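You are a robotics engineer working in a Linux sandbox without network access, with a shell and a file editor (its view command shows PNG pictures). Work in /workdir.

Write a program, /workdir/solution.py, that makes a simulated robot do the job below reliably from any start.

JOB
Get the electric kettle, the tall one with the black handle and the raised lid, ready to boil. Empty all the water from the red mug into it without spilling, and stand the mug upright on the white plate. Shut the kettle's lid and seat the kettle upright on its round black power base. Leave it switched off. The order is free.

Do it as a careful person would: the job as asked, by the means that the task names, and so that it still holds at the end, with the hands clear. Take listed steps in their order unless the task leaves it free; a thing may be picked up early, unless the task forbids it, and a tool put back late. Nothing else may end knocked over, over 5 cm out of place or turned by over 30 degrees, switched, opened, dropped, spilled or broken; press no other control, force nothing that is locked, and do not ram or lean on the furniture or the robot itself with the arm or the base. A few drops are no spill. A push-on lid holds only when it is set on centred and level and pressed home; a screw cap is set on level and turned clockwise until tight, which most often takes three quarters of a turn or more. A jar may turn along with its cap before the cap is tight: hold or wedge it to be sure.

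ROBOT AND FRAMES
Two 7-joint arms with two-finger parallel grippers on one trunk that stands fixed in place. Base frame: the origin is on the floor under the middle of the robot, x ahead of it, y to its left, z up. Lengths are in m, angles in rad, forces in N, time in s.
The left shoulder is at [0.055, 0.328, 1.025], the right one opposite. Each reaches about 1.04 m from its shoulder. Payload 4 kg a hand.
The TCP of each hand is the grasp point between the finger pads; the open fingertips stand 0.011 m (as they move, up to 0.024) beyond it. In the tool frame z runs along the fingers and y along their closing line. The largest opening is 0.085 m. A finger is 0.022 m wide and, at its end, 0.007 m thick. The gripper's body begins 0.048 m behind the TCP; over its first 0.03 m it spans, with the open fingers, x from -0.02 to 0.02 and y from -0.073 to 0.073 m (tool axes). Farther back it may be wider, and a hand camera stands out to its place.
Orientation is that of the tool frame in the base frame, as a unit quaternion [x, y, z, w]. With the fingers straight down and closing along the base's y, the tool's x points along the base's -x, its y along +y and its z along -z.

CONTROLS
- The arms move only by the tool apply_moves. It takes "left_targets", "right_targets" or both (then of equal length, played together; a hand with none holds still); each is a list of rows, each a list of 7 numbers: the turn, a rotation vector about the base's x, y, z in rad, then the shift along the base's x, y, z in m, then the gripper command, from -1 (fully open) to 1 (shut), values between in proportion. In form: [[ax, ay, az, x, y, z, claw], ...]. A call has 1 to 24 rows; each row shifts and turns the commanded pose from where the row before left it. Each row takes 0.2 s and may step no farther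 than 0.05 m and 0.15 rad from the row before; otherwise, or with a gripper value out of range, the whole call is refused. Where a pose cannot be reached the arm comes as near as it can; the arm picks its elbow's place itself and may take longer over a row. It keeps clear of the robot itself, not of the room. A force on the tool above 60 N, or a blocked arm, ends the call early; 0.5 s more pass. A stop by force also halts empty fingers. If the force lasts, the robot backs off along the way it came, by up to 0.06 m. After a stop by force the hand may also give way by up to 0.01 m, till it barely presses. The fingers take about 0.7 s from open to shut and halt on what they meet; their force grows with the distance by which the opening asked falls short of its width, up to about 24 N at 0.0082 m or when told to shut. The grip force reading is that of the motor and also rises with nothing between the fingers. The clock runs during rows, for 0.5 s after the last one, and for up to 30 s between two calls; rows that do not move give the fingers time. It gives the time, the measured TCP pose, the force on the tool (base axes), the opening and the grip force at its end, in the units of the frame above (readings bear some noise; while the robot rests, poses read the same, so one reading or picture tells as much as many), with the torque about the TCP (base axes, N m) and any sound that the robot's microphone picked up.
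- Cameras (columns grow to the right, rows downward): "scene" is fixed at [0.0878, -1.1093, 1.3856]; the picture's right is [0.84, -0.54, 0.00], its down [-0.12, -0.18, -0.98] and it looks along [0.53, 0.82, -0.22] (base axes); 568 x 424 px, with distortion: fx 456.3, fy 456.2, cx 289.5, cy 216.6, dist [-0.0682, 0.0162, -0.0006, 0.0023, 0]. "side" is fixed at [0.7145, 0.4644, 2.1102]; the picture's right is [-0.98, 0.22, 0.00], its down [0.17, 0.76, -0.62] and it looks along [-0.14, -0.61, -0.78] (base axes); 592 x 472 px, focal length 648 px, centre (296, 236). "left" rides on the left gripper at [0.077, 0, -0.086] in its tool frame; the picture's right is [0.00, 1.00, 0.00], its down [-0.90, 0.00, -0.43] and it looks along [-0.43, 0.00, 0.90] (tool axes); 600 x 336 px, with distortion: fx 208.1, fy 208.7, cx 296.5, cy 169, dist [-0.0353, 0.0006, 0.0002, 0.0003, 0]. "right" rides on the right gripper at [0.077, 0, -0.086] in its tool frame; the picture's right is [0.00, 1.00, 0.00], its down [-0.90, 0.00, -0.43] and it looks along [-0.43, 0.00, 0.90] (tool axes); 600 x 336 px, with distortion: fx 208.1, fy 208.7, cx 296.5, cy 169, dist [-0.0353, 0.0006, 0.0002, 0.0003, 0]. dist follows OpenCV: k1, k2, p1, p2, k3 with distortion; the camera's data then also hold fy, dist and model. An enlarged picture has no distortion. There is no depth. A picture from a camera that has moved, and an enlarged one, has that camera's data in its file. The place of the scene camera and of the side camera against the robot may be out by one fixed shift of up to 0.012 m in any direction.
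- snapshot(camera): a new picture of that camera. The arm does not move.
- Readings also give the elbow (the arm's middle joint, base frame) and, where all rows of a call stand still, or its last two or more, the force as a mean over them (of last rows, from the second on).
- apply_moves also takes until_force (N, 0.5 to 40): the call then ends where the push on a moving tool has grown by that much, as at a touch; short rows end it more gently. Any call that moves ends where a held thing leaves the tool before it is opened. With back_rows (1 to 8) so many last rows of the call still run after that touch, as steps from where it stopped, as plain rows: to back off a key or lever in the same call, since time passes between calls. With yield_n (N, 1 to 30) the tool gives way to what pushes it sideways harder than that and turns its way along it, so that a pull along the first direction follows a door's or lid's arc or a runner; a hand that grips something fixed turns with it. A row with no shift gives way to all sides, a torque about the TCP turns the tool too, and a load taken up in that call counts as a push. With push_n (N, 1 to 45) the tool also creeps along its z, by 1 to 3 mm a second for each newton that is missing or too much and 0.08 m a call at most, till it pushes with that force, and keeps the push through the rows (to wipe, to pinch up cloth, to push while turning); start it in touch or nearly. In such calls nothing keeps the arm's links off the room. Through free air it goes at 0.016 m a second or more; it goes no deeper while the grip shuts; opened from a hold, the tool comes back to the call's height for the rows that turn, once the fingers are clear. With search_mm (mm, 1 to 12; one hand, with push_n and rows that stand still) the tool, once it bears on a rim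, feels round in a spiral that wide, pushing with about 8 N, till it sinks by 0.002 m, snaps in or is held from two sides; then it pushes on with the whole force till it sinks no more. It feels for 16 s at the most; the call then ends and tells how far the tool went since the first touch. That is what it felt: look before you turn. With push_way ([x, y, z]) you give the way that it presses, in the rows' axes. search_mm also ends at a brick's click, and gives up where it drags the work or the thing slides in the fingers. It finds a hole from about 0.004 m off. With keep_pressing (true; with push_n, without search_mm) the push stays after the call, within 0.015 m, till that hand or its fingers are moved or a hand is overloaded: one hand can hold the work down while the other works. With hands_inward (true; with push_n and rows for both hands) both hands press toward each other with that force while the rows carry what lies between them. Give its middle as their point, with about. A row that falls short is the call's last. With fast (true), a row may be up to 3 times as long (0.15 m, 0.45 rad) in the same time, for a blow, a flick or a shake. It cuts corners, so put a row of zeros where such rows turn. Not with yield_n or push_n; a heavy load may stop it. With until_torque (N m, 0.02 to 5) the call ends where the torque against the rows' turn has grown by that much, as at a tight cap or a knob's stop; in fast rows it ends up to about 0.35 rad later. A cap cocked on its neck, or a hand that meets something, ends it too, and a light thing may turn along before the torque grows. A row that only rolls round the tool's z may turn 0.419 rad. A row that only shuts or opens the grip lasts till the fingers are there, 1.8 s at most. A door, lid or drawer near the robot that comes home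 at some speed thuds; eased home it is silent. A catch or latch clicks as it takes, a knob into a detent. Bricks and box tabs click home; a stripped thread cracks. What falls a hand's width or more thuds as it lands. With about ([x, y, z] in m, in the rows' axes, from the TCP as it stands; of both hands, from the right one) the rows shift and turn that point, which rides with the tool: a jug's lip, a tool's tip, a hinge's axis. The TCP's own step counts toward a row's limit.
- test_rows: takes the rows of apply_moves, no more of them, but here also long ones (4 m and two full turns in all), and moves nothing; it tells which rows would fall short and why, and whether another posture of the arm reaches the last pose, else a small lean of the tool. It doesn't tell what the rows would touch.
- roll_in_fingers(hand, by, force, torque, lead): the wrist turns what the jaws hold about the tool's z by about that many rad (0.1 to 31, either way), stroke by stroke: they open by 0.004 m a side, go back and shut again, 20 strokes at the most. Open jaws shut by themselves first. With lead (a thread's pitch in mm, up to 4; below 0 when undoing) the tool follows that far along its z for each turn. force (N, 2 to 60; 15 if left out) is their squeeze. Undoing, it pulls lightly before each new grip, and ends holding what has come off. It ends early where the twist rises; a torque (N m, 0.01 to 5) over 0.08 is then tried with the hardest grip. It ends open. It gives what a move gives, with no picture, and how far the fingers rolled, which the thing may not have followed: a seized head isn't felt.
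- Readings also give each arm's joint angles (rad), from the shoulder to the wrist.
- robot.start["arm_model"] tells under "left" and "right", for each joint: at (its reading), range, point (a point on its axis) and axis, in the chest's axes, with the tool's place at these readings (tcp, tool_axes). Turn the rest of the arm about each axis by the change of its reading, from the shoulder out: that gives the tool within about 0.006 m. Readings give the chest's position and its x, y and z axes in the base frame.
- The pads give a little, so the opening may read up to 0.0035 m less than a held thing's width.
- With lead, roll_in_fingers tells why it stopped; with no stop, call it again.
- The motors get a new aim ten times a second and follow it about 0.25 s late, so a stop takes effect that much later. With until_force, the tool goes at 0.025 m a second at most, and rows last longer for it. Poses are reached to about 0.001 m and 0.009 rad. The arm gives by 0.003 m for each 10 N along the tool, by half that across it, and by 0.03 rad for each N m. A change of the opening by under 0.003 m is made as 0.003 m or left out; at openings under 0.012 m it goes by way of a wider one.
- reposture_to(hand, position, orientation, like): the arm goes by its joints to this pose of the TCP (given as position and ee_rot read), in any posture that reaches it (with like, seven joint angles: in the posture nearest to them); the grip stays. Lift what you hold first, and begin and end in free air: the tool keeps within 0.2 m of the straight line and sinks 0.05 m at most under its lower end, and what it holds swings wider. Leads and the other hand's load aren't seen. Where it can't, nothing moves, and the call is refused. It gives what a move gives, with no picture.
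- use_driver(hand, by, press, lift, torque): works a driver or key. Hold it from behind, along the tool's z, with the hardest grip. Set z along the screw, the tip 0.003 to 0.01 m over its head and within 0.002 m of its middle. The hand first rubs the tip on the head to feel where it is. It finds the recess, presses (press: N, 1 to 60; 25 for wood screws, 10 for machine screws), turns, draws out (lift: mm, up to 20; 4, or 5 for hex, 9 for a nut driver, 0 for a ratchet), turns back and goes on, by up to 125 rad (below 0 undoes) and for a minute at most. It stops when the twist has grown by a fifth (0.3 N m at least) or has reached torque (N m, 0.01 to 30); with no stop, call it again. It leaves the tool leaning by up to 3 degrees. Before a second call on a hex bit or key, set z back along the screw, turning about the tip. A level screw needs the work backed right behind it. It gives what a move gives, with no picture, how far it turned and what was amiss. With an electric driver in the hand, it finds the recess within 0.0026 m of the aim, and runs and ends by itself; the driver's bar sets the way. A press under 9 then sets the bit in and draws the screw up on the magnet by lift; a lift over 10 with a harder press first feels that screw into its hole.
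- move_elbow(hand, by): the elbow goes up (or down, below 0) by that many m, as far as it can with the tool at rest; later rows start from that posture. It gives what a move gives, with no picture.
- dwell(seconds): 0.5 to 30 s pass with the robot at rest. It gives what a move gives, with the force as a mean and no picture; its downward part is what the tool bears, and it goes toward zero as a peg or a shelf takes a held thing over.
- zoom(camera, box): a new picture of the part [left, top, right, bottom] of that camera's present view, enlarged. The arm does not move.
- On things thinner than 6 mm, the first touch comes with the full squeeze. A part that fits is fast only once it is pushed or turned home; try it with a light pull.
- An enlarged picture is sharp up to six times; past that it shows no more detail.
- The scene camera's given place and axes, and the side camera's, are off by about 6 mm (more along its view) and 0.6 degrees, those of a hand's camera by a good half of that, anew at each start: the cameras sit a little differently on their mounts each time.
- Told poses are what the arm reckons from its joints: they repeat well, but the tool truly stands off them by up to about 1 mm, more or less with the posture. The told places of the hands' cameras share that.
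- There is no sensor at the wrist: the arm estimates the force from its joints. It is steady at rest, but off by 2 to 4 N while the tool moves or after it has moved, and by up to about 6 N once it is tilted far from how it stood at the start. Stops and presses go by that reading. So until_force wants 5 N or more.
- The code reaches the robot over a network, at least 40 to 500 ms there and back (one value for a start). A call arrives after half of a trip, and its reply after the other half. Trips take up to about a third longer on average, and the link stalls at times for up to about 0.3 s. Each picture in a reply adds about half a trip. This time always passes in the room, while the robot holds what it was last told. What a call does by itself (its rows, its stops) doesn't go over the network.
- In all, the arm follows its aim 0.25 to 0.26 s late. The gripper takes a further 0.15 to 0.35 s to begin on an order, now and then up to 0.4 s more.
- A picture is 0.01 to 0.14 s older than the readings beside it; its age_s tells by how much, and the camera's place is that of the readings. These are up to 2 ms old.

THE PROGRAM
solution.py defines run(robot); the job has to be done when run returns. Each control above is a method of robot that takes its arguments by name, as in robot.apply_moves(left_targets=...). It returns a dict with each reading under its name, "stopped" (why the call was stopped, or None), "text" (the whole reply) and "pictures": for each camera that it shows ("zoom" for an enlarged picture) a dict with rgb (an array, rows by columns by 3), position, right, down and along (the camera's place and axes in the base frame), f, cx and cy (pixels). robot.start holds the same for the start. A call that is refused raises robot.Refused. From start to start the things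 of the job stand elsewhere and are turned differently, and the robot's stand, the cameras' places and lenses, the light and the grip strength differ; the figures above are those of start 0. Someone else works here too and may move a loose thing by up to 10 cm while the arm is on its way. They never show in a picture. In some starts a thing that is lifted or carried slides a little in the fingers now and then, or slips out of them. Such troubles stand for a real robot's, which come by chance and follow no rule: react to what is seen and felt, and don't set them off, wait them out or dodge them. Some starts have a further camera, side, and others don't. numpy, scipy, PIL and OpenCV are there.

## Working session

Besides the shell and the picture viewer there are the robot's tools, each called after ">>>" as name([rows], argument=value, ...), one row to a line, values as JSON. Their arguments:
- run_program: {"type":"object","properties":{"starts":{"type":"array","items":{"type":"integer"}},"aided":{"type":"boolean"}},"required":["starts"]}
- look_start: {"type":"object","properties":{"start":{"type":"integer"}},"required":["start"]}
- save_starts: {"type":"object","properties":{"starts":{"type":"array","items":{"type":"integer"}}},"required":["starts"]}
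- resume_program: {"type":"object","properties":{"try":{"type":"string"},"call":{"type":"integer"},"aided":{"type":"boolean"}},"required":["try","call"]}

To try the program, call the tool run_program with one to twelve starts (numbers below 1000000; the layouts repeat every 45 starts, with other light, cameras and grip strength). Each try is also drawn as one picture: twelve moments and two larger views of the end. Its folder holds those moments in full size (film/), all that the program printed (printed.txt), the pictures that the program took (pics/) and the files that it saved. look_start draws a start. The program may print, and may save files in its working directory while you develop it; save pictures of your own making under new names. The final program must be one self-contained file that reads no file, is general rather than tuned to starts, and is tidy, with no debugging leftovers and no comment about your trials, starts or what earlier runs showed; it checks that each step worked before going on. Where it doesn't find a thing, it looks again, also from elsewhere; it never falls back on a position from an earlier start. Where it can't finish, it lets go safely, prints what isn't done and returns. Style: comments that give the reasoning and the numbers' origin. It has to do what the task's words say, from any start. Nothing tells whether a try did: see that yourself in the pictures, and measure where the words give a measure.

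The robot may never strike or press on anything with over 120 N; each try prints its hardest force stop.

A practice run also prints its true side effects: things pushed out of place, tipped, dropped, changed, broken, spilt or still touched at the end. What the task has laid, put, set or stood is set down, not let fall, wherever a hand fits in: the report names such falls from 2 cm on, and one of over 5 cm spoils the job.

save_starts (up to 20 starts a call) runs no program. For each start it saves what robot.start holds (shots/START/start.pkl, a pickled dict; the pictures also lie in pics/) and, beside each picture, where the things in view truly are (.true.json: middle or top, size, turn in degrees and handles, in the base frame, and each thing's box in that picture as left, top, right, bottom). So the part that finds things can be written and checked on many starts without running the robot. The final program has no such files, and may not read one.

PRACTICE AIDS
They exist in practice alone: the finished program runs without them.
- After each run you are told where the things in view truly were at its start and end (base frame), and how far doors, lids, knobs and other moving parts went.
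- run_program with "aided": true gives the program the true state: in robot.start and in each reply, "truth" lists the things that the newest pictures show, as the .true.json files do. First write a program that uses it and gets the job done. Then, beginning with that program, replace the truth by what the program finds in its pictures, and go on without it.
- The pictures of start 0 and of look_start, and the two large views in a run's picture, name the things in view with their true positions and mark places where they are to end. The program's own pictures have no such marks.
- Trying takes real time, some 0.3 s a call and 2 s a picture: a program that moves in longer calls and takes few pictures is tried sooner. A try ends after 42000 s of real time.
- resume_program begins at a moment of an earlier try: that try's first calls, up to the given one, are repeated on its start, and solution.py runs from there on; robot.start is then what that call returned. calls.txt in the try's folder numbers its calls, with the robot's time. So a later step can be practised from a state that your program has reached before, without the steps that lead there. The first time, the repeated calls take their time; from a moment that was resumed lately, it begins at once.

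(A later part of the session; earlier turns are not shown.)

```bash
cd /workdir && cat src/h_handling.py
```

```text
# ---------------------------------------------------------------- handling things

class Retry(Exception):
    """Something was not as expected; the step begins anew after a fresh look."""


class Changed(Retry):
    """The plan was not at fault: a thing has moved or slid."""


# Two rounds of looking: for each stop, the lookouts that the hands go to.
ROUNDS = [[{"right": 0, "left": 0}, {"right": 1}, {"right": 2, "left": 0}],
          [{"right": 3, "left": 1}, {"right": 4, "left": 2}, {"right": 1, "left": 0}]]
SHUT = 0.004  # fingers that are closer than this hold nothing
EASY, HARD = 1.5, 10  # a plan that costs less is not worth turning anything for; one that costs more, worth many turns


class Handling:
    """Moves that check themselves: getting about, taking, carrying and setting down."""

    def __init__(self, robot):
        self.arms = self.right, self.left = Arm(robot, "right"), Arm(robot, "left")
        self.things = self.mug, self.kettle, self.plate, self.base = Mug(), Kettle(), Plate(), Base()
        self.planner = Planner(self.arms, self.things)
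        self.eyes = Eyes(robot, self.arms, self.things)
        self.missing = list(self.things)
        self.grip = self.gap = None  # the tool in the frame of the thing last taken, and the opening before
        self.trail = []  # where that thing stood, and its poses since then

    # Looking

    def find(self):
        """Looks for the missing things from one lookout after another."""
        for stops in ROUNDS:
            self.eyes.hunt(self.missing)
            for stop in stops:
                arms = [arm for arm in self.arms[::-1] if arm.side in stop]
                for arm in arms:
                    if not arm.load:
                        self.post(arm, stop[arm.side])
                self.eyes.glance([self.eyes.hands[arm] for arm in arms])
            if len(self.missing) == len(self.things):
                self.eyes.calibrate()
            self.missing = [thing for thing in self.missing if not self.eyes.identify(thing)]
            if not self.missing:
                return
        raise Failed(f"the {self.missing[0].name} was not found")

    def see(self, *things, spin=False):
        for thing in things:
            if not self.eyes.look(thing, spin):
                self.missing.append(thing)
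                raise Retry(f"the {thing.name} is not to be seen")

    def check_unmoved(self, planned, shift):
        for thing, before in planned.items():
            if not alike(before, thing.pose, shift, 12 * DEG):
                raise Changed(f"the {thing.name} has moved")

    def swung(self, arm):
        """Fingers that have closed to the bar's own thickness no longer hold the kettle like a fork."""
        return arm.load is self.kettle and SHUT < arm.gap < Kettle.GRIP.width - 0.007

    def watch(self, arm):
        """Sees how the load hangs, if need be from elsewhere; one that cannot be seen is put down."""
        load, other = arm.load, self.other(arm)
        if self.swung(arm):
            raise Changed("the kettle has swung round in the fingers")
        seen = self.eyes.look(load) or self.post(other, 1) and self.eyes.look(load)
        self.post(other)
        if not seen:
            if arm.gap > SHUT:
                self.put_back(arm)
            raise Retry(f"the {load.name} is not seen in the hand")

    # Getting about

    def other(self, arm):
        return self.left if arm is self.right else self.right

    def travel(self, arm, goal, angles=None):
        """From one high pose to another: straight if that ends in the posture wanted, else by the joints."""
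        path = line(arm.pose, goal, 12)
        postures, slack = arm.chain.follow(arm.angles[None], path[None])
        high = arm.chain.links(postures[0])[:, 4, 2].min() > 1.13
        direct = slack[0] > 0.1 and high and (angles is None or np.abs(postures[0, -1] - angles).max() < 0.3)
        if direct and arm.can_follow(path) and not arm.move(goal, step=0.04, turn=0.13) and arm.at(goal):
            return True
        if angles is None:
            angles = arm.chain.easiest(goal)
        if arm.reposture(angles, goal):
            return True
        for way in ([goal], [raised(arm, aimed(arm.chain.shoulder + [0.4, 0, 0], 0, 50 * DEG)), goal]):
            path = route([arm.pose, *way], [8] * len(way))[1:]
            if arm.can_follow(path) and not arm.move(path):
                arm.reposture(angles, goal)
                return arm.at(goal)
        return False

    def post(self, arm, number=0):
        goal = LOOKOUTS[arm.side][number]
        return arm.at(goal) or self.travel(arm, goal)

    def go(self, arm, path, **options):
        """Moves along a path. A load bends the arm a little, so the end need only be near."""
        stopped = arm.move(path, **options)
        if stopped or not alike(arm.pose, np.reshape(path, (-1, 4, 4))[-1], 0.025 if arm.load else 0.008, 0.15):
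            raise Retry(stopped or "the arm fell short")

    def begin(self, plans):
        """Takes the arm down the first leg of the best plan that the robot itself can follow."""
        planned = {thing: thing.pose for thing in (self.mug, self.kettle)}
        for plan in plans[:8]:
            arm = plan.arm
            self.post(self.other(arm))
            if self.travel(arm, plan.paths[0][0], plan.angles) and arm.can_follow(np.concatenate(plan.paths)):
                arm.set_gap(plan.gap)
                for thing in planned:
                    self.eyes.look(thing)
                self.check_unmoved(planned, 0.012)
                self.go(arm, plan.paths[0])
                return plan
        raise Retry("no way found for the arm")

    def confirmed(self, plans):
        """The best plan from the arm's present posture that the robot itself can follow."""
        return next((plan for plan in plans[:12] if plan.arm.can_follow(np.concatenate(plan.paths))), None)

    def back_out(self, arm):
        """Takes an empty hand out from between the things; failing a plan, well back along its fingers."""
        if origin(arm.pose)[2] < HIGH - 0.02:
            plan = self.confirmed(self.planner.exits(arm))
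            arm.move(plan.paths[0][-1] if plan else backed(arm.pose, 2 * BACK), step=0.012)

    def rise(self, arm):
        if origin(arm.pose)[2] < HIGH - 0.02:
            arm.move(raised(arm, arm.pose))

    # Taking and setting down

    def take(self, plans, grasps):
        """Goes in for a grasp in stages, following small shifts of the thing, and shuts the fingers."""
        thing, planned = grasps.thing, grasps.thing.pose
        plan = self.begin(plans)
        arm, self.grip, self.gap = plan.arm, inverse(planned) @ plan.paths[1][-1], grasps.gap
        for short, options in ((0.045, {"step": 0.012}), (0, {"step": 0.005, "until_force": 9})):
            self.see(thing, spin=short > 0)
            self.check_unmoved({thing: planned}, 0.015)
            self.go(arm, backed(thing.pose @ self.grip, short), **options)
        arm.set_gap(0)
        if abs(arm.gap - grasps.width) > 0.007:
            arm.set_gap(grasps.gap)
            raise Retry(f"the fingers missed the {thing.name}")
        arm.load, arm.hold, self.trail = thing, inverse(arm.pose) @ thing.pose, [thing.pose]
        return plan

    def carry(self, arm, frames, step=0.015, turn=0.06):
        """Takes the load through these poses, and looks at it."""
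        self.go(arm, frames @ inverse(arm.hold), step=step, turn=turn)
        self.watch(arm)

    def lift(self, arm):
        """Raises the load a little at a time, since it sags as it takes its weight, till it hangs free."""
        thing = arm.load
        floor, thing.lifted = thing.bottom(thing.pose), True
        aim = thing.pose @ pose(turn=[np.sign(arm.hold[2, 1]) * thing.TIP, 0, 0])
        for _ in range(5):
            self.carry(arm, thing.at_height(aim, floor + thing.RISE), step=0.005)
            aim = thing.carried(thing.pose)
            if alike(thing.pose, aim, 1, 0.07) and thing.bottom(thing.pose) > floor + thing.RISE / 2:
                return
        raise Retry(f"the {thing.name} does not hang free")

    def convey(self, arm, uses, target):
        """Takes the load through the first three legs of a carry; gives its poses for the fourth."""
        plan = self.confirmed(self.planner.go_on(arm, uses))
        if not plan:
            self.put_back(arm)
            raise Retry("no way found to carry it on")
        load, hold, aim = arm.load, arm.hold, target.pose
        for path in plan.paths[:3]:
            self.trail.append(load.pose)
            self.carry(arm, path @ hold)
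            if target in self.things:
                self.see(target)
            self.check_unmoved({target: aim}, 0.01)
            if not alike(hold, arm.hold, 0.012, 8 * DEG):
                raise Changed(f"the {load.name} has slid in the fingers")
        return target.pose @ inverse(aim) @ plan.paths[3] @ hold

    def land(self, arm, rest):
        """Lands the load's nose and lets the load tip level about it; says whether it stands."""
        thing, hanging = arm.load, arm.force[2]
        landed = thing.landing(thing.pose, rest) @ inverse(arm.hold)
        level = shifted(landed, origin(rest @ inverse(arm.hold)) - origin(landed))
        # The arm springs back by up to 1 mm for each N that it is relieved of.
        path = [shifted(landed, 0.005 * UP), landed, level, shifted(level, -0.035 * UP)]
        stopped = arm.move(path, step=0.003, until_force=thing.WEIGHT + 4)
        for _ in range(5):  # after such a stop the hand gives way, and so takes up part of the weight again
            if stopped and arm.force[2] < hanging + thing.WEIGHT - 5:
                arm.move(shifted(arm.pose, -0.003 * UP))
        return bool(stopped) or arm.force[2] > hanging + max(thing.WEIGHT - 5, 4)

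    def set_down(self, arm, seat):
        thing = arm.load
        rest = seat @ standing([0, 0, 0], yaw_of(thing.pose))
        arm.move(shifted(thing.landing(thing.carried(thing.pose), rest), 0.015 * UP) @ inverse(arm.hold), step=0.006)
        self.watch(arm)
        if not self.land(arm, rest):
            raise Retry(f"the {thing.name} met nothing to stand on")
        self.release(arm, rest)

    def put_back(self, arm):
        """Takes the load back the way it came, sets it down where it stood and lets go."""
        thing, (rest, *way) = arm.load, self.trail
        above = shifted(thing.landing(thing.carried(thing.pose), rest), thing.RISE * UP)
        arm.move(shifted(np.array([*way[::-1], above]), 0.01 * UP) @ inverse(arm.hold), step=0.015, turn=0.06)
        self.eyes.look(thing)
        self.land(arm, rest)
        self.release(arm, rest)

    def stand_up(self, arm):
        """Sets down a kettle that has swung out beyond the fingers and hangs aslant in their pinch.

        It is lowered till its foot bears, and rocked back about that point while it pivots between the pads.
        """
        kettle = self.kettle
        self.eyes.recapture(arm)
        arm.move(kettle.at_height(kettle.pose, COUNTER) @ inverse(arm.hold), step=0.005, until_force=6)
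        axis = unit(np.cross(kettle.pose[:3, 2], UP))
        toe = kettle.place + Kettle.FOOT * np.cross(kettle.pose[:3, 2], axis)
        rocking = turned(kettle.pose, toe, np.outer(np.linspace(0, tilt_of(kettle.pose), 7)[1:], axis))
        rigid = rocking @ inverse(arm.hold)
        path = line(arm.pose, aimed(origin(rigid[-1]), bearing(rigid[-1, :3, 2]), 15 * DEG), len(rigid))
        path[:, :3, 3] = origin(rigid)
        for tool in path:
            arm.move(tool, step=0.005, turn=0.05, until_force=15)
        kettle.pose, self.grip = rocking[-1], inverse(rocking[-1]) @ path[-1]
        self.release(arm, kettle.pose)

    def centre(self, arm, thing, rest):
        """Centres the open fingers on what they held, if it is still there; says whether it is.

        A thing that is not seen standing may hang aslant from a finger, and is let down to its place.
        """
        seen = self.eyes.look(thing, spin=True)
        if not seen:
            arm.move(rest @ self.grip, step=0.005, turn=0.05, until_force=8)
        if (seen or self.eyes.look(thing, spin=True)) and alike(arm.pose, thing.pose @ self.grip, 0.04, 0.6):
            arm.move(thing.pose @ self.grip, step=0.005, turn=0.05, until_force=8)
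            return True
        return not seen

    def release(self, arm, rest):
        """Opens and backs out. A finger may hook the handle, so the hand rises only once it is seen to be free."""
        thing, arm.load = arm.load, None
        arm.set_gap(self.gap)
        for tried in range(3):
            if not self.centre(arm, thing, rest) and tried:
                break
            self.back_out(arm)
        self.rise(arm)

    def recover(self):
        """Brings the hands into a state from which a step can begin."""
        for arm in self.arms:
            if self.swung(arm):
                self.stand_up(arm)
            load = arm.load
            # Fingers that have shut have lost their load, unless its handle still hangs on them.
            if load and arm.gap < SHUT and not (self.eyes.look(load) and load.bottom(load.pose) > COUNTER + 0.025):
                self.release(arm, load.pose)
            if not arm.load:
                self.back_out(arm)
                self.rise(arm)

    # Turning vessels to where the arm can work with them

    def grasps_to_turn(self, thing):
        return self.planner.by_body() if thing is self.mug else self.planner.by_handle(thing, thing.GRIP_TO_TURN)

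    def swivel_plans(self, thing, yaw):
        """Plans for either arm that turn a thing on the spot a good deal nearer to a yaw."""
        grasps = self.grasps_to_turn(thing)
        uses = self.planner.swivels(grasps, yaw)
        return sorted((plan for arm in self.arms for plan in self.planner.fetch(arm, grasps, uses, False)),
                      key=lambda plan: plan.cost) if uses else []

    def swivel(self, thing, plans):
        before = thing.pose
        plan = self.take(plans, self.grasps_to_turn(thing))
        arm = plan.arm
        arm.move(thing.pose @ inverse(before) @ plan.paths[2], step=0.012, turn=0.07)
        self.release(arm, thing.pose)
        self.see(thing)

    def cost_if_turned(self, planning, poses):
        before = {thing: thing.pose for thing in poses}
        for thing in poses:
            thing.pose = poses[thing]
        plans = planning()
        for thing in poses:
            thing.pose = before[thing]
        return plans[0].cost if plans else np.inf

    def turn_options(self, thing, yaws, hopeful):
        """The swivels toward each yaw, with the pose that they leave, or that more of them might."""
        for yaw in np.array(yaws) * DEG:
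            plans = self.swivel_plans(thing, yaw)
            if plans:
                reached = plans[0].paths[2][-1] @ inverse(plans[0].paths[1][-1]) @ thing.pose
                yield thing, thing.pose @ standing([0, 0, 0], yaw - yaw_of(thing.pose)) if hopeful else reached, plans

    def arranged(self, planning, aims):
        """The plans for a step, after turning vessels toward some of their aims if that is worth it."""
        plans = planning()
        for _ in range(5):
            least, chosen = plans[0].cost if plans else np.inf, None
            if least < EASY:
                break
            options = [[None, *self.turn_options(thing, yaws, least > HARD)] for thing, yaws in aims.items()]
            mixes = [[turn for turn in mix if turn] for mix in product(*options)][1:]
            efforts = [sum(1 + found[0].cost / 2 for _, _, found in mix) for mix in mixes]
            for effort, mix in sorted(zip(efforts, mixes), key=lambda pair: pair[0]):
                if effort < least - 0.3:
                    cost = effort + self.cost_if_turned(planning, {thing: frame for thing, frame, _ in mix})
                    least, chosen = min((least, chosen), (cost, mix), key=lambda pair: pair[0])
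            if not chosen:
                break
            thing, _, found = chosen[0]
            self.swivel(thing, found)
            plans = planning()
        return plans

    def pick_up(self, thing, uses, aims):
        """Has the right hand hold a vessel in a way that lets it go on; it may do so already."""
        if self.right.load is not thing:
            self.see(*self.things, spin=True)
            grasps = self.planner.by_handle(thing, thing.GRIP)
            self.take(self.arranged(lambda: self.planner.fetch(self.right, grasps, uses, True), aims), grasps)
            self.lift(self.right)
            # A handle that pries the fingers apart may slide off their tips if they point down.
            if self.right.gap > grasps.width + 0.007 and pitch_of(self.right.pose) > 11 * DEG and not self.planner.wary:
                self.planner.wary = True
                self.put_back(self.right)
                raise Changed(f"the {thing.name} hangs loosely")
```

```bash
cd /workdir && cat src/i_job.py src/g_eyes.py
```

```text
# ---------------------------------------------------------------- the job

class Job(Handling):
    """The job's steps. Each can be begun anew at any point, and ends with a check of its result."""

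    def __init__(self, robot):
        super().__init__(robot)
        self.placed = set()  # the vessels that have been seen to stand well
        self.base_home = None  # where the power base was first seen
        self.shoves_left = 3

    def deliver(self, thing, dish, aims, done):
        if self.right.load or not done():
            uses = self.planner.deliveries(thing, dish)
            self.pick_up(thing, uses, {thing: aims})
            self.convey(self.right, uses, dish)
            self.set_down(self.right, dish.seat())
            if not done():
                raise Retry(f"the {thing.name} does not stand well on the {dish.name}")

    def base_on_plate(self):
        """On the plate's rim it slants by about 10 degrees; beside it, by no more than its cord makes it."""
        return self.base.overlaps(self.plate) and tilt_of(self.base.pose) > 5 * DEG

    def clear_plate(self):
        """A base that lies on the plate's rim would lever the plate up under the kettle's weight.

        It is pushed off, if that leaves it well within the 0.05 m by which a thing may be moved.
        The job can be done without this, so it is given up after a few tries.
        """
        plate, base = self.plate, self.base
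        if self.base_home is None:
            self.base_home = base.place
        beside = plate.place + (Plate.RADIUS + Base.RADIUS) * unit((base.place - plate.place) * [1, 1, 0])
        if self.shoves_left and self.base_on_plate() and norm(beside - self.base_home) < 0.04:
            self.shoves_left -= 1
            planned = {plate: plate.pose, base: base.pose}
            plan = self.begin(self.planner.shoves(self.right))
            self.see(plate, base)
            self.check_unmoved(planned, 0.006)
            plan.arm.move(plan.paths[1], step=0.004, until_force=12)
            self.recover()
            base.pose = standing(beside)
            self.see(plate, base)
            if self.base_on_plate():
                raise Retry("the power base still lies on the plate")

    def mug_in_reach(self):
        """The hand needs about 0.05 m beside the kettle to get at a mug behind it."""
        self.see(self.mug, self.kettle)
        sight = np.array([self.right.chain.shoulder * [1, 1, 0] + COUNTER * UP, self.mug.place])
        return to_polyline(self.kettle.place, sight) > Kettle.RADIUS + 0.045

    def check_lid_up(self):
        """No water may go onto a shut lid. Before giving up, both hands look again from their lookouts."""
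        if not self.eyes.lid_raised():
            self.put_back(self.right)
            self.post(self.right)
            self.see(self.kettle)
            raise Retry("the lid is not seen") if self.eyes.lid_raised() else Failed("the lid has fallen shut")

    def empty_mug(self):
        arm, mug = self.right, self.mug
        if arm.load is not mug:
            # A kettle that hides the mug goes aside, toward the plate: between two things that stand on it,
            # the worktop is sure to go on. At 0.26 m it leaves the hand 0.09 m between itself and the plate.
            beside_plate = self.plate.place + 0.26 * unit((self.kettle.place - self.plate.place) * [1, 1, 0])
            self.deliver(self.kettle, Spot(beside_plate), [110, -70], self.mug_in_reach)
        # With its handle at these yaws the mug suits the right hand, and the raised lid is out of the way.
        self.pick_up(mug, self.planner.pours, {self.kettle: [110, 60, 160, -30], mug: [-50, 180]})
        tilting = self.convey(arm, self.planner.pours, self.kettle)
        self.check_lid_up()
        if not arm.can_follow(tilting @ inverse(arm.hold)):
            raise Retry("the arm cannot tip the mug from here")
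        way_back = [*tilting[-2::-1], mug.pose, mug.carried(mug.pose)]
        try:
            # One brisk move: water that runs slowly clings to the mug's wall and drips off its foot.
            self.carry(arm, tilting, step=0.05, turn=0.08)
            if tilt_of(mug.pose) < POUR - 4 * DEG:  # the mug has sagged in the fingers
                self.carry(arm, tilting[-1])
            arm.rest(1.5)
            if tilt_of(mug.pose) < POUR - 8 * DEG:
                raise Retry("the mug was not tipped far enough")
        finally:
            if arm.load:
                arm.move([frame @ inverse(arm.hold) for frame in way_back if tilt_of(frame) <= tilt_of(mug.pose)],
                         step=0.02, turn=0.09)

    def stands_on(self, thing, dish, offset):
        """Whether a vessel stands level with its dish and this near to its place on it."""
        self.see(thing, dish)
        on_seat = inverse(dish.seat()) @ thing.pose
        miss = norm(origin(on_seat)[:2])
        # A kettle that is off centre and leans by 3 degrees has a foot on the base's rim, unless the base rocks.
        on_rim = dish is self.base and miss > 0.004 and tilt_of(dish.pose) < 1.5 * DEG
        tilt = 2.5 * DEG if on_rim else 9 * DEG
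        slack = 1.5 if thing in self.placed else 1  # so that noise does not undo an earlier verdict
        if miss < slack * offset and tilt_of(on_seat) < slack * tilt:
            self.placed.add(thing)
            return True
        return False

    def mug_placed(self):
        return self.stands_on(self.mug, self.plate, 0.03)

    def kettle_seated(self):
        return self.stands_on(self.kettle, self.base, 0.008)

    def place_mug(self):
        self.deliver(self.mug, self.plate, [-50, 180], self.mug_placed)

    def seat_kettle(self):
        self.deliver(self.kettle, self.base, [140, 180, 80, -70], self.kettle_seated)

    def reach_lid(self, moves):
        """Brings shut fingers to the start of a move at the lid; gives the arm and the legs that remain."""
        def planning():
            plans = moves(self.right)
            if not plans or plans[0].cost > EASY:
                plans = sorted(plans + moves(self.left), key=lambda plan: plan.cost)
            return plans

        plans = self.arranged(planning, {self.kettle: [110, 180, -90]})
        planned = self.kettle.pose
        plan = self.begin(plans)
        self.see(self.kettle)
        self.check_unmoved({self.kettle: planned}, 0.012)
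        return plan.arm, [shifted(path, self.kettle.place - origin(planned)) for path in plan.paths[1:]]

    def shut_lid(self):
        self.see(self.kettle, self.mug)
        if self.kettle.lid:
            arm, (push, away) = self.reach_lid(self.planner.nudges)
            self.go(arm, push, step=0.008)
            self.go(arm, away)
            if self.eyes.lid_raised():
                raise Retry("the lid stayed up")
        arm, (down, away) = self.reach_lid(self.planner.presses)
        arm.heard, strokes = "", 0
        touched = arm.move([down[0], shifted(down[-1], -0.012 * UP)], step=0.004, until_force=6)
        # Each stroke adds about 4 N. The stiffest catch takes 40 N; one that is home already stays silent.
        while touched and "click" not in arm.heard and arm.force[2] < 45 and strokes < 14:
            arm.play([[0, 0, 0, 0, 0, -0.004, arm.claw]])
            strokes += 1
        latched = "click" in arm.heard or arm.force[2] >= 45
        arm.move(shifted(arm.pose, (0.01 + 0.004 * strokes) * UP), step=0.01)
        arm.move(away)
        if not latched:
            self.kettle.lid = Kettle.RAISED  # a nudge does no harm if it is down after all
            raise Retry("the lid did not latch")

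    def attempt(self, step):
        self.planner.whim = 0
        for _ in range(12):
            try:
                if self.missing:
                    self.find()
                return step()
            except Retry as trouble:
                reason = str(trouble)
                self.planner.whim += 0 if isinstance(trouble, Changed) else 0.4
                self.recover()
        raise Failed(reason)

    def work(self, open_steps):
        """Does the steps, striking each from the list; then sees that all still holds with the hands clear."""
        for arm in self.arms:
            arm.move(raised(arm, arm.pose), step=0.04)
        while open_steps:
            self.attempt(open_steps[0])
            del open_steps[0]
        for step in (self.place_mug, self.seat_kettle):
            open_steps.append(step)
            self.post(self.right)
            self.attempt(step)
            open_steps.clear()


def run(robot):
    job = Job(robot)
    open_steps = [job.clear_plate, job.empty_mug, job.place_mug, job.shut_lid, job.seat_kettle]
    try:
        job.work(open_steps)
        print("Done: mug emptied and on the plate, lid shut, kettle on its base.")
    except Exception as reason:  # whatever the cause, a load must not be left in the air
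        print(f"Not done: {', '.join(step.__name__.replace('_', ' ') for step in open_steps)} ({reason}).")
        for arm in job.arms:
            if arm.load:
                job.put_back(arm)


# ---------------------------------------------------------------- finding the things

# The part of the worktop that is searched: all that the right hand can reach.
CELL = 0.003
GRID = np.insert(np.stack(np.mgrid[0.25:1.149:CELL, -1.05:0.449:CELL], -1), 2, COUNTER, -1)


def mark_votes(view, height, rings, colour):
    """For each place on the worktop, how well a thing's round top shows there, and how much of it could."""
    points = GRID + height * UP
    coarse = points[2::5, 2::5]
    free = unblocked(coarse.reshape(-1, 3), origin(view.pose), view.blockers).reshape(coarse.shape[:2])
    seen = view.contains(view.project(points)) & np.kron(free, np.ones((5, 5), bool))
    colours = view.colours(points)
    grey = colours.mean(2)
    cells = int(1.4 * rings[0][0] / CELL)
    x, y = np.mgrid[-cells:cells + 1, -cells:cells + 1] * CELL
    radii, votes = np.hypot(x, y) + 1e-9, 0
    for radius, cue in rings:
        slopes = np.gradient(cv2.GaussianBlur(colours @ CUES[cue], (3, 3), 0.5)) / (12 + cv2.blur(grey, (7, 7)) / 2)
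        slopes *= seen / (np.hypot(*slopes) + 0.1)
        band = np.exp(-0.5 * ((radii - radius) / 0.002) ** 2)
        band /= band.sum()
        votes = votes + sum(cv2.filter2D(slope, -1, band * way / radii) for slope, way in zip(slopes, (x, y)))
    # Light and dark count against the picture's own middle grey. The mug's red lies round its white inside.
    light = grey / np.median(view.rgb.mean(2)) - 1
    tint = {RED: 8 * (colours[..., 0] / (3 * grey + 10) - 0.47), WHITE: light, DARK: -2 * light}[colour]
    patch, gain = (radii < 1.4 * rings[0][0], 6) if colour == RED else (radii < 0.9 * rings[0][0], 1)
    fill = np.minimum(gain * cv2.filter2D(np.clip(tint, 0, 1) * seen, -1, patch / patch.sum()), 1)
    return cv2.dilate(votes * (0.15 + fill), np.ones((3, 3))), cv2.filter2D(seen.astype(float), -1, band)


def likely_places(votes):
    """The three places that the summed votes of some views favour, the likeliest first."""
    score, places = votes[0] / (1 + votes[1]), []
    for _ in range(3):
        places.append(GRID[np.unravel_index(score.argmax(), score.shape)])
        score[norm(GRID - places[-1]) < 0.04] = -1
    return places


def spreads(across, up=1e-4, tilt=1e-4, yaw=1e-4):
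    return np.array([across, across, up, tilt, tilt, yaw])


class Eyes:
    """Keeps the things' poses up to date."""

    SURE = 0.42  # a true fit finds over half of its edges, a false one under a third

    def __init__(self, robot, arms, things):
        self.arms, self.things = arms, things
        self.mug, self.kettle, self.plate, self.base = things
        self.cameras = [Camera(robot, name, arms) for name in robot.start["pictures"]]
        self.hands = {camera.arm: camera for camera in self.cameras if camera.arm}
        self.fingers = [(camera.first, Fingers(arm)) for arm, camera in self.hands.items()]
        refine(self.fingers, [], {}, list(self.hands.values()), (0.005, 0.003, 0.0015, 0.001))
        self.votes, self.sightings = {}, {}

    def trusted(self):
        return [camera for camera in self.cameras if camera.trusted]

    def close_ups(self, thing, cameras, margin):
        """Enlarged pictures of a thing from those cameras that see enough of it."""
        sightings = []
        for camera in cameras:
            points = visible_edges(thing, self.things, origin(camera.pose), camera.blockers())[0]
            points = points[camera.first.contains(camera.first.project(points, camera.pose))]
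            if len(points) >= 25:
                sightings.append((camera.close_up(points, margin), thing))
        return sightings

    def prior(self, thing):
        """How freely a standing thing may lie: the base may rest on its cord, a vessel on that or on a dish."""
        yaw = 1e-4 if thing.HANDLE is None else 0.2
        propped = thing is self.base or thing.lifted or thing is not self.plate and any(
            thing.overlaps(dish) for dish in (self.plate, self.base))
        if propped:
            return Prior(thing.pose, thing.place, spreads(0.01, 0.005, 0.07, yaw))
        place = thing.place * [1, 1, 0] + COUNTER * UP
        return Prior(standing(place, yaw_of(thing.pose)), place, spreads(0.01, 0.0005, 0.003, yaw))

    def shift(self, thing, sightings, pivot, spread, tries=1000):
        twist, score = search(sightings, self.things, pivot, spread, tries)
        thing.pose = twisted(thing.pose, pivot, twist)
        return score

    def spin(self, thing, sightings):
        """Tries the handle at every side; the present side is kept unless another is clearly better."""
        before, tried = thing.pose, []
        for turn in np.arange(18) * 20 * DEG:
            thing.pose = before @ standing([0, 0, 0], turn)
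            score = self.shift(thing, sightings, thing.place, spreads(0.003, yaw=0.12), 100)
            tried.append((score + 8 * (turn == 0), thing.pose))
        thing.pose = max(tried, key=lambda pair: pair[0])[1]

    def settle(self, thing, sightings, spin=False):
        """Fits a standing thing that is within about 0.03 m of its pose; gives the share of its edges that show."""
        for _ in range(3):
            prior = self.prior(thing)
            thing.pose = prior.pose
            self.shift(thing, sightings, prior.pivot, np.minimum(prior.spread, spreads(0.008, 1, 1, 0.08)))
            if norm(thing.place - prior.pivot) < 0.006:
                break
        if spin and thing.HANDLE is not None:
            self.spin(thing, sightings)
        share, count = refine(sightings, self.things, {thing: self.prior(thing)})
        return share if count > 40 else 0

    def revisit(self, dish, sightings):
        """The same for a dish. A vessel may hide most of it, and a fit to the rest drifts easily;
        so it keeps its pose unless another one is clearly better.
        """
        before, fixed = dish.pose, Prior(dish.pose, dish.place, spreads(1e-4))
        kept = refine(sightings, self.things, {dish: fixed}, reaches=(0.001,))[0] + 0.08
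        under_kettle = self.kettle.pose @ pose(-Base.FLOOR * UP)
        if dish is self.base and norm(origin(under_kettle) - dish.place) < 0.018:
            dish.pose = under_kettle  # the kettle's weight may have rocked it
        moved = self.settle(dish, sightings)
        if moved < kept:
            dish.pose = before
        return max(kept, moved)

    def follow(self, arm, sightings):
        """Fits a held thing, which may have slid, or sagged about the grip; says whether it is there."""
        thing, grip, best = arm.load, origin(arm.pose), (0, None)
        expected = arm.pose @ arm.hold
        for sag, swivel in np.array([[0, 0], [12, 0], [24, 0], [-12, 0], [6, 22], [6, -22]]) * DEG:
            thing.pose = turned(expected, grip, expected[:3, :3] @ [0, -sag, swivel])
            for spread in (spreads(0.004, 0.006, 0.08, 0.1), spreads(0.002, 0.002, 0.04, 0.04)):
                self.shift(thing, sightings, grip, spread)
            prior = Prior(expected, grip, spreads(0.004, 0.008, 0.15, 0.15))
            share, _ = refine(sightings, self.things, {thing: prior})
            best = max(best, (share, thing.pose), key=lambda pair: pair[0])
            if share > self.SURE + 0.15:
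                break
        thing.pose = best[1] if best[0] > self.SURE else expected
        arm.hold = inverse(arm.pose) @ thing.pose
        return best[0] > self.SURE

    def recapture(self, arm):
        """Fits a kettle that has swung round its bar to somewhere beyond the fingertips."""
        kettle, grip, tried = self.kettle, origin(arm.pose), []
        sightings = [(camera.close_up(grip[None], 0.25), kettle) for camera in self.trusted() if camera.arm is not arm]
        for height, skew, pitch in product([0.165, 0.19], range(120, 241, 20), range(-45, 16, 15)):
            kettle.pose = arm.pose @ inverse(aimed([0.113, 0, height], skew * DEG, pitch * DEG))
            tried.append((self.shift(kettle, sightings, grip, spreads(0.005, 0.006, 0.08, 0.08), 150), kettle.pose))
        arm.hold = inverse(arm.pose) @ max(tried, key=lambda pair: pair[0])[1]
        self.follow(arm, sightings)

    def look(self, thing, spin=False):
        """Updates a thing's pose from where the cameras are; says whether the thing was seen."""
        sightings = self.close_ups(thing, self.trusted(), 0.035)
        for arm in self.arms:
            if arm.load is thing:
                return bool(sightings) and self.follow(arm, sightings)
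        before = thing.pose
        if sightings:
            share = self.revisit(thing, sightings) if thing.HANDLE is None else self.settle(thing, sightings, spin)
            if share > self.SURE:
                return True
        self.hunt([thing])
        self.glance(self.trusted())
        if self.identify(thing):
            return True
        thing.pose = before
        return False

    def clear_spot(self, sightings):
        """Where on the plate's flat floor the mug stands clear of anything dark, such as a cord."""
        x, y = np.mgrid[-24:25, -24:25] * CELL
        floor = np.stack([x, y, 0 * x], -1)
        shades = [view.colours(self.plate.place + floor + (Plate.FLOOR + 0.003) * UP).mean(2) for view, _ in sightings]
        dark = floor[np.median([shade / np.percentile(shade, 80) for shade in shades], 0) < 0.4]
        spots = floor[norm(floor) < 0.03]
        room = cdist(spots, dark).min(1, initial=Mug.FOOT + 0.006)
        return spots[np.argmax(room - 0.1 * norm(spots))]

    def lid_raised(self):
        """Looks whether the lid is up. Over half of its outline shows then; by chance, a third may."""
        kettle, shown = self.kettle, []
        kettle.lid = Kettle.RAISED
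        for view, _ in self.close_ups(kettle, self.trusted(), 0.035):
            offsets, clear = Scan(view, RaisedLid(kettle), [self.mug], 0.004).peaks(0.002)
            shown.extend(clear * (np.abs(offsets) < 0.003))
        if sum(shown) <= 0.46 * len(shown):
            kettle.lid = 0
        return kettle.lid > 0

    # A hunt gathers votes over several views, and close-ups of the favourite places.

    def hunt(self, things):
        self.votes = {thing: 0 for thing in things}
        self.sightings = {thing: [] for thing in things}

    def glance(self, cameras):
        for view in [camera.wide() for camera in cameras]:
            for thing in self.votes:
                self.votes[thing] = self.votes[thing] + np.array(mark_votes(view, *thing.MARK))
        for thing, votes in self.votes.items():
            thing.pose = standing(likely_places(votes)[0])
        for thing in self.votes:
            self.sightings[thing] += self.close_ups(thing, cameras, 0.06)

    def identify(self, thing):
        """Whether one of the favourite places holds the thing."""
        for rank, place in enumerate(likely_places(self.votes[thing])):
            thing.pose = standing(place)
            sightings = self.close_ups(thing, self.trusted(), 0.06) if rank else self.sightings[thing]
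            if sightings:
                self.shift(thing, sightings, place, spreads(0.012))
                if self.settle(thing, sightings, spin=True) > self.SURE:
                    if thing is self.plate:
                        thing.spot = self.clear_spot(sightings)
                    return True
        return False

    def calibrate(self):
        """Moves cameras and things till all views agree; then takes in the room's cameras too."""
        for thing, sightings in self.sightings.items():
            self.shift(thing, sightings, thing.place, spreads(0.012))
            if thing is self.kettle:
                self.spin(thing, sightings)
        sightings = sum(self.sightings.values(), self.fingers)
        refine(sightings, self.things, {thing: self.prior(thing) for thing in self.things},
               list(self.hands.values()), (0.006, 0.004, 0.002, 0.001, 0.001))
        for camera in self.cameras:
            if not camera.arm:
                self.enlist(camera)

    def enlist(self, camera):
        """Finds a room camera's error from the things, whose poses the hands' cameras have given."""
        sightings = [pair for thing in self.things for pair in self.close_ups(thing, [camera], 0.06)]
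        if len(sightings) < 3:
            return
        pivot = np.mean([thing.place for thing in self.things], 0)
        twist, _ = search(sightings, self.things, pivot, np.array([0.013] * 3 + [0.008] * 3), 2000)
        seen_from = inverse(camera.mount) @ inverse(twisted(np.eye(4), pivot, twist)) @ camera.pose
        camera.error = np.r_[origin(seen_from), turn_between(np.eye(4), seen_from)]
        camera.trusted = refine(sightings, self.things, {}, [camera])[0] > self.SURE
        for view, thing in sightings if camera.trusted else []:
            self.sightings[thing].append((view, thing))
```

```bash
cd /workdir && ls runs/030_start36 runs/028_start36 && tail -40 runs/030_start36/printed.txt && echo ---- && tail -30 runs/028_start36/printed.txt; cat dev/mk.sh dev/build.sh; cat dev/wrap.py
```

```text
runs/028_start36:
calls.txt
film
film.png
log.pkl
out.txt
pics
printed.txt
solution.py

runs/030_start36:
calls.txt
film
film.png
log.pkl
out.txt
pics
printed.txt
solution.py
----
#!/bin/bash
cd /workdir; dev/build.sh
(timeout 560 python3 dev/mock.py "$1[::2]" $2 > v/o1.txt 2>&1 & timeout 560 python3 dev/mock.py "$1[1::2]" $2 > v/o2.txt 2>&1; wait); cat v/o1.txt v/o2.txt | cut -c1-${3:-420}
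#!/bin/bash
# usage: build.sh [extra dev files...]   -> solution.py
cd /workdir; cat src/*.py "$@" > solution.py; python3 -m py_compile solution.py


# ======== dev only
import pickle, sys, traceback, time as _time
NAMES = {'mug': 'mug', 'kettle': 'electric kettle', 'plate': 'side plate', 'power base': 'kettle base'}
MID = {'mug': [.0182, 0, .0475], 'kettle': [.032, 0, .111], 'plate': [0, 0, .01], 'power base': [0, 0, .0115]}
np.set_printoptions(precision=3, suppress=True, linewidth=200)
class Spy:
    def __init__(s, robot):
        s.r = robot; s.start = robot.start; s.Refused = robot.Refused; s.T = {}; s.n = 0; s.t = 0; s.pics = 0; s.fresh = set(); s.lines = []
        s.take(robot.start, 'start')
    def take(s, r, name):
        s.t = r.get('time', s.t)
        for t in r.get('truth', []): s.T[t['name']] = t; s.fresh.add(t['name'])
        if name not in ('zoom', 'snapshot', 'start'):
            for l in r['text'].split('\n'):
                if l and not l.startswith(('time', 'left_', 'right_', 'chest', 'truth', 'right joints', 'left joints')) and 'would reach' not in l and 'every row' not in l and 'as much as was asked' not in l:
                    say('    >', name[:4], l[:170])
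        return r
    def __getattr__(s, name):
        def call(**k):
            s.n += 1; s.pics += name in ('zoom', 'snapshot')
            try: return s.take(getattr(s.r, name)(**k), name)
            except s.Refused as e: say('    REFUSED', name, str(e)[:150]); raise
        return call
SPY = JOB = None; LOG = []; VIEWS = {}
def say(*a): print('%5.0f [%d/%d]' % (SPY.t, SPY.n, SPY.pics) if SPY else '', *a, flush=True)
def err(t):
    T = SPY.T.get(NAMES[t.name])
    if T is None or t.pose is None: return ''
    d = (apply(t.pose, np.array([MID[t.name]]))[0] - T['centre']) * 1000
    return 'e(%.0f %.0f %.0f)' % tuple(d) + (' y%.0f/%.0f' % (yaw_of(t.pose) / DEG, T['yaw']) if t.HANDLE is not None else '') + ' t%.0f/%d' % (tilt_of(t.pose) / DEG, T['tilt']) + ('' if NAMES[t.name] in SPY.fresh else ' old')
def state():
    return dict(things={t.name: t.pose for t in JOB.things}, lid=JOB.kettle.lid, errors={c.name: c.error for c in JOB.eyes.cameras},
                arms={a.side: (a.pose, a.angles, a.gap, a.load and a.load.name, a.hold) for a in JOB.arms})
_vinit = View.__init__
def vinit(s, camera, picture, blockers):
    _vinit(s, camera, picture, blockers); s.number = SPY.pics
    if len(blockers): VIEWS[SPY.pics] = (camera.name, blockers.astype(np.float32))
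View.__init__ = vinit
_agree = refine; LAST = [0, 0]
def refine(*a, **k):
    LAST[:] = _agree(*a, **k); return tuple(LAST)
def logged(name):
    f = getattr(Eyes, name)
    def g(s, *a, **k):
        e = dict(what=name, thing=a[0].name if a and isinstance(a[0], Thing) else None, first=SPY.pics + 1, before=state(), call=SPY.n); SPY.fresh = set(); c = _time.process_time()
        out = f(s, *a, **k)
        e.update(last=SPY.pics, after=state(), out=out, T={k: v for k, v in SPY.T.items() if 'kettle' in k or k in NAMES.values()}); LOG.append(e)
        if e['thing']:
            held = [x for x in JOB.arms if x.load is a[0]]
            extra = ' HELD gap%.4f F%s' % (held[0].gap, held[0].force.round(0)) if held else ''
            if held and a[0] is JOB.kettle: extra += ' tq%.2f z%.3f' % (held[0].chain.strain(held[0].angles[None], 17, a[0].place)[0], a[0].bottom(a[0].pose) - COUNTER)
            say('  ', name, a[0].name, 'ok' if out else 'NOT SEEN', 'a%.2f/%d' % tuple(LAST), err(a[0]), extra, '%.1fs' % (_time.process_time() - c), '#%d' % (len(LOG) - 1))
        elif name == 'lid_raised': say('   lid', out, SPY.T.get('kettle lid', {}).get('now'), '#%d' % (len(LOG) - 1))
        elif name == 'recapture': say('   recapture', 'a%.2f/%d' % tuple(LAST), err(s.kettle), origin(inverse(a[0].hold)), '#%d' % (len(LOG) - 1))
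        elif name == 'calibrate': say('   trusted', [c.name for c in s.trusted()])
        return out
    setattr(Eyes, name, g)
for n in ('look', 'identify', 'lid_raised', 'glance', 'calibrate', 'recapture'): logged(n)
def told(name):
    f = getattr(Job, name)
    def g(s, *a, **k):
        say(name, *[x.name if isinstance(x, Thing) else x.side if isinstance(x, Arm) else '' for x in a], *(['F', a[0].force.round(0), 'gap', a[0].gap] if a and isinstance(a[0], Arm) else []))
        if name == 'begin' and a[0]:
            p = a[0][0]; z = p.paths[1][-1][:3, 2]; say('   plan %s cost %.1f az %.0f pitch %.0f' % (p.arm.side, p.cost, bearing(z) / DEG, np.arcsin(-z[2]) / DEG))
        out = f(s, *a, **k)
        if name == 'find': say('   spot', s.plate.spot)
        if name == 'stands_on': o = inverse(a[1].seat()) @ a[0].pose; say('   on seat', origin(o), 'tilt %.1f' % (tilt_of(o) / DEG), out)
        if name == 'convey':
            say('   end pose: tilt %.0f yaw %.0f' % (tilt_of(out[-1]) / DEG, yaw_of(out[0]) / DEG), origin(out[-1]) - a[2].place, 'q', a[0].angles.round(1))
        return out
    setattr(Job, name, g)
for n in ('find', 'clear_plate', 'empty_mug', 'place_mug', 'shut_lid', 'seat_kettle', 'swivel', 'begin', 'lift', 'convey', 'set_down', 'release', 'put_back', 'stands_on', 'stand_up'):
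    _name = n; told(n); getattr(Job, n).__name__ = n
_go = Planner.go_on
def go_on(s, arm, uses):
    p = _go(s, arm, uses); say('   go_on', '%.1f' % p[0].cost if p else 'none'); return p
Planner.go_on = go_on
_ex = Planner.exits
def exits(s, arm):
    p = _ex(s, arm); say('   exit', '%.1f %s' % (p[0].cost, origin(p[0].paths[0][-1]) - origin(arm.pose)) if p else 'NONE'); return p
Planner.exits = exits
_rinit = Retry.__init__
Retry.__init__ = lambda s, m: (say('RETRY', m, JOB.right.force.round(0), JOB.right.gap), _rinit(s, m))[1]
_work = Job.work
def work(s, steps):
    try: _work(s, steps)
    except Exception: traceback.print_exc(file=sys.stdout); raise
Job.work = work
_jinit = Job.__init__
def jinit(s, robot):
    global JOB; JOB = s; _jinit(s, robot)
Job.__init__ = jinit
_run = run
def run(robot):
    global SPY
    real = sys.stdout; sys.stdout = open('out.txt', 'w')
    try:
        SPY = Spy(robot); _run(SPY)
    except Exception: traceback.print_exc(file=sys.stdout)
    finally:
        say('end'); pickle.dump((LOG, VIEWS), open('log.pkl', 'wb')); sys.stdout.close(); sys.stdout = real
```

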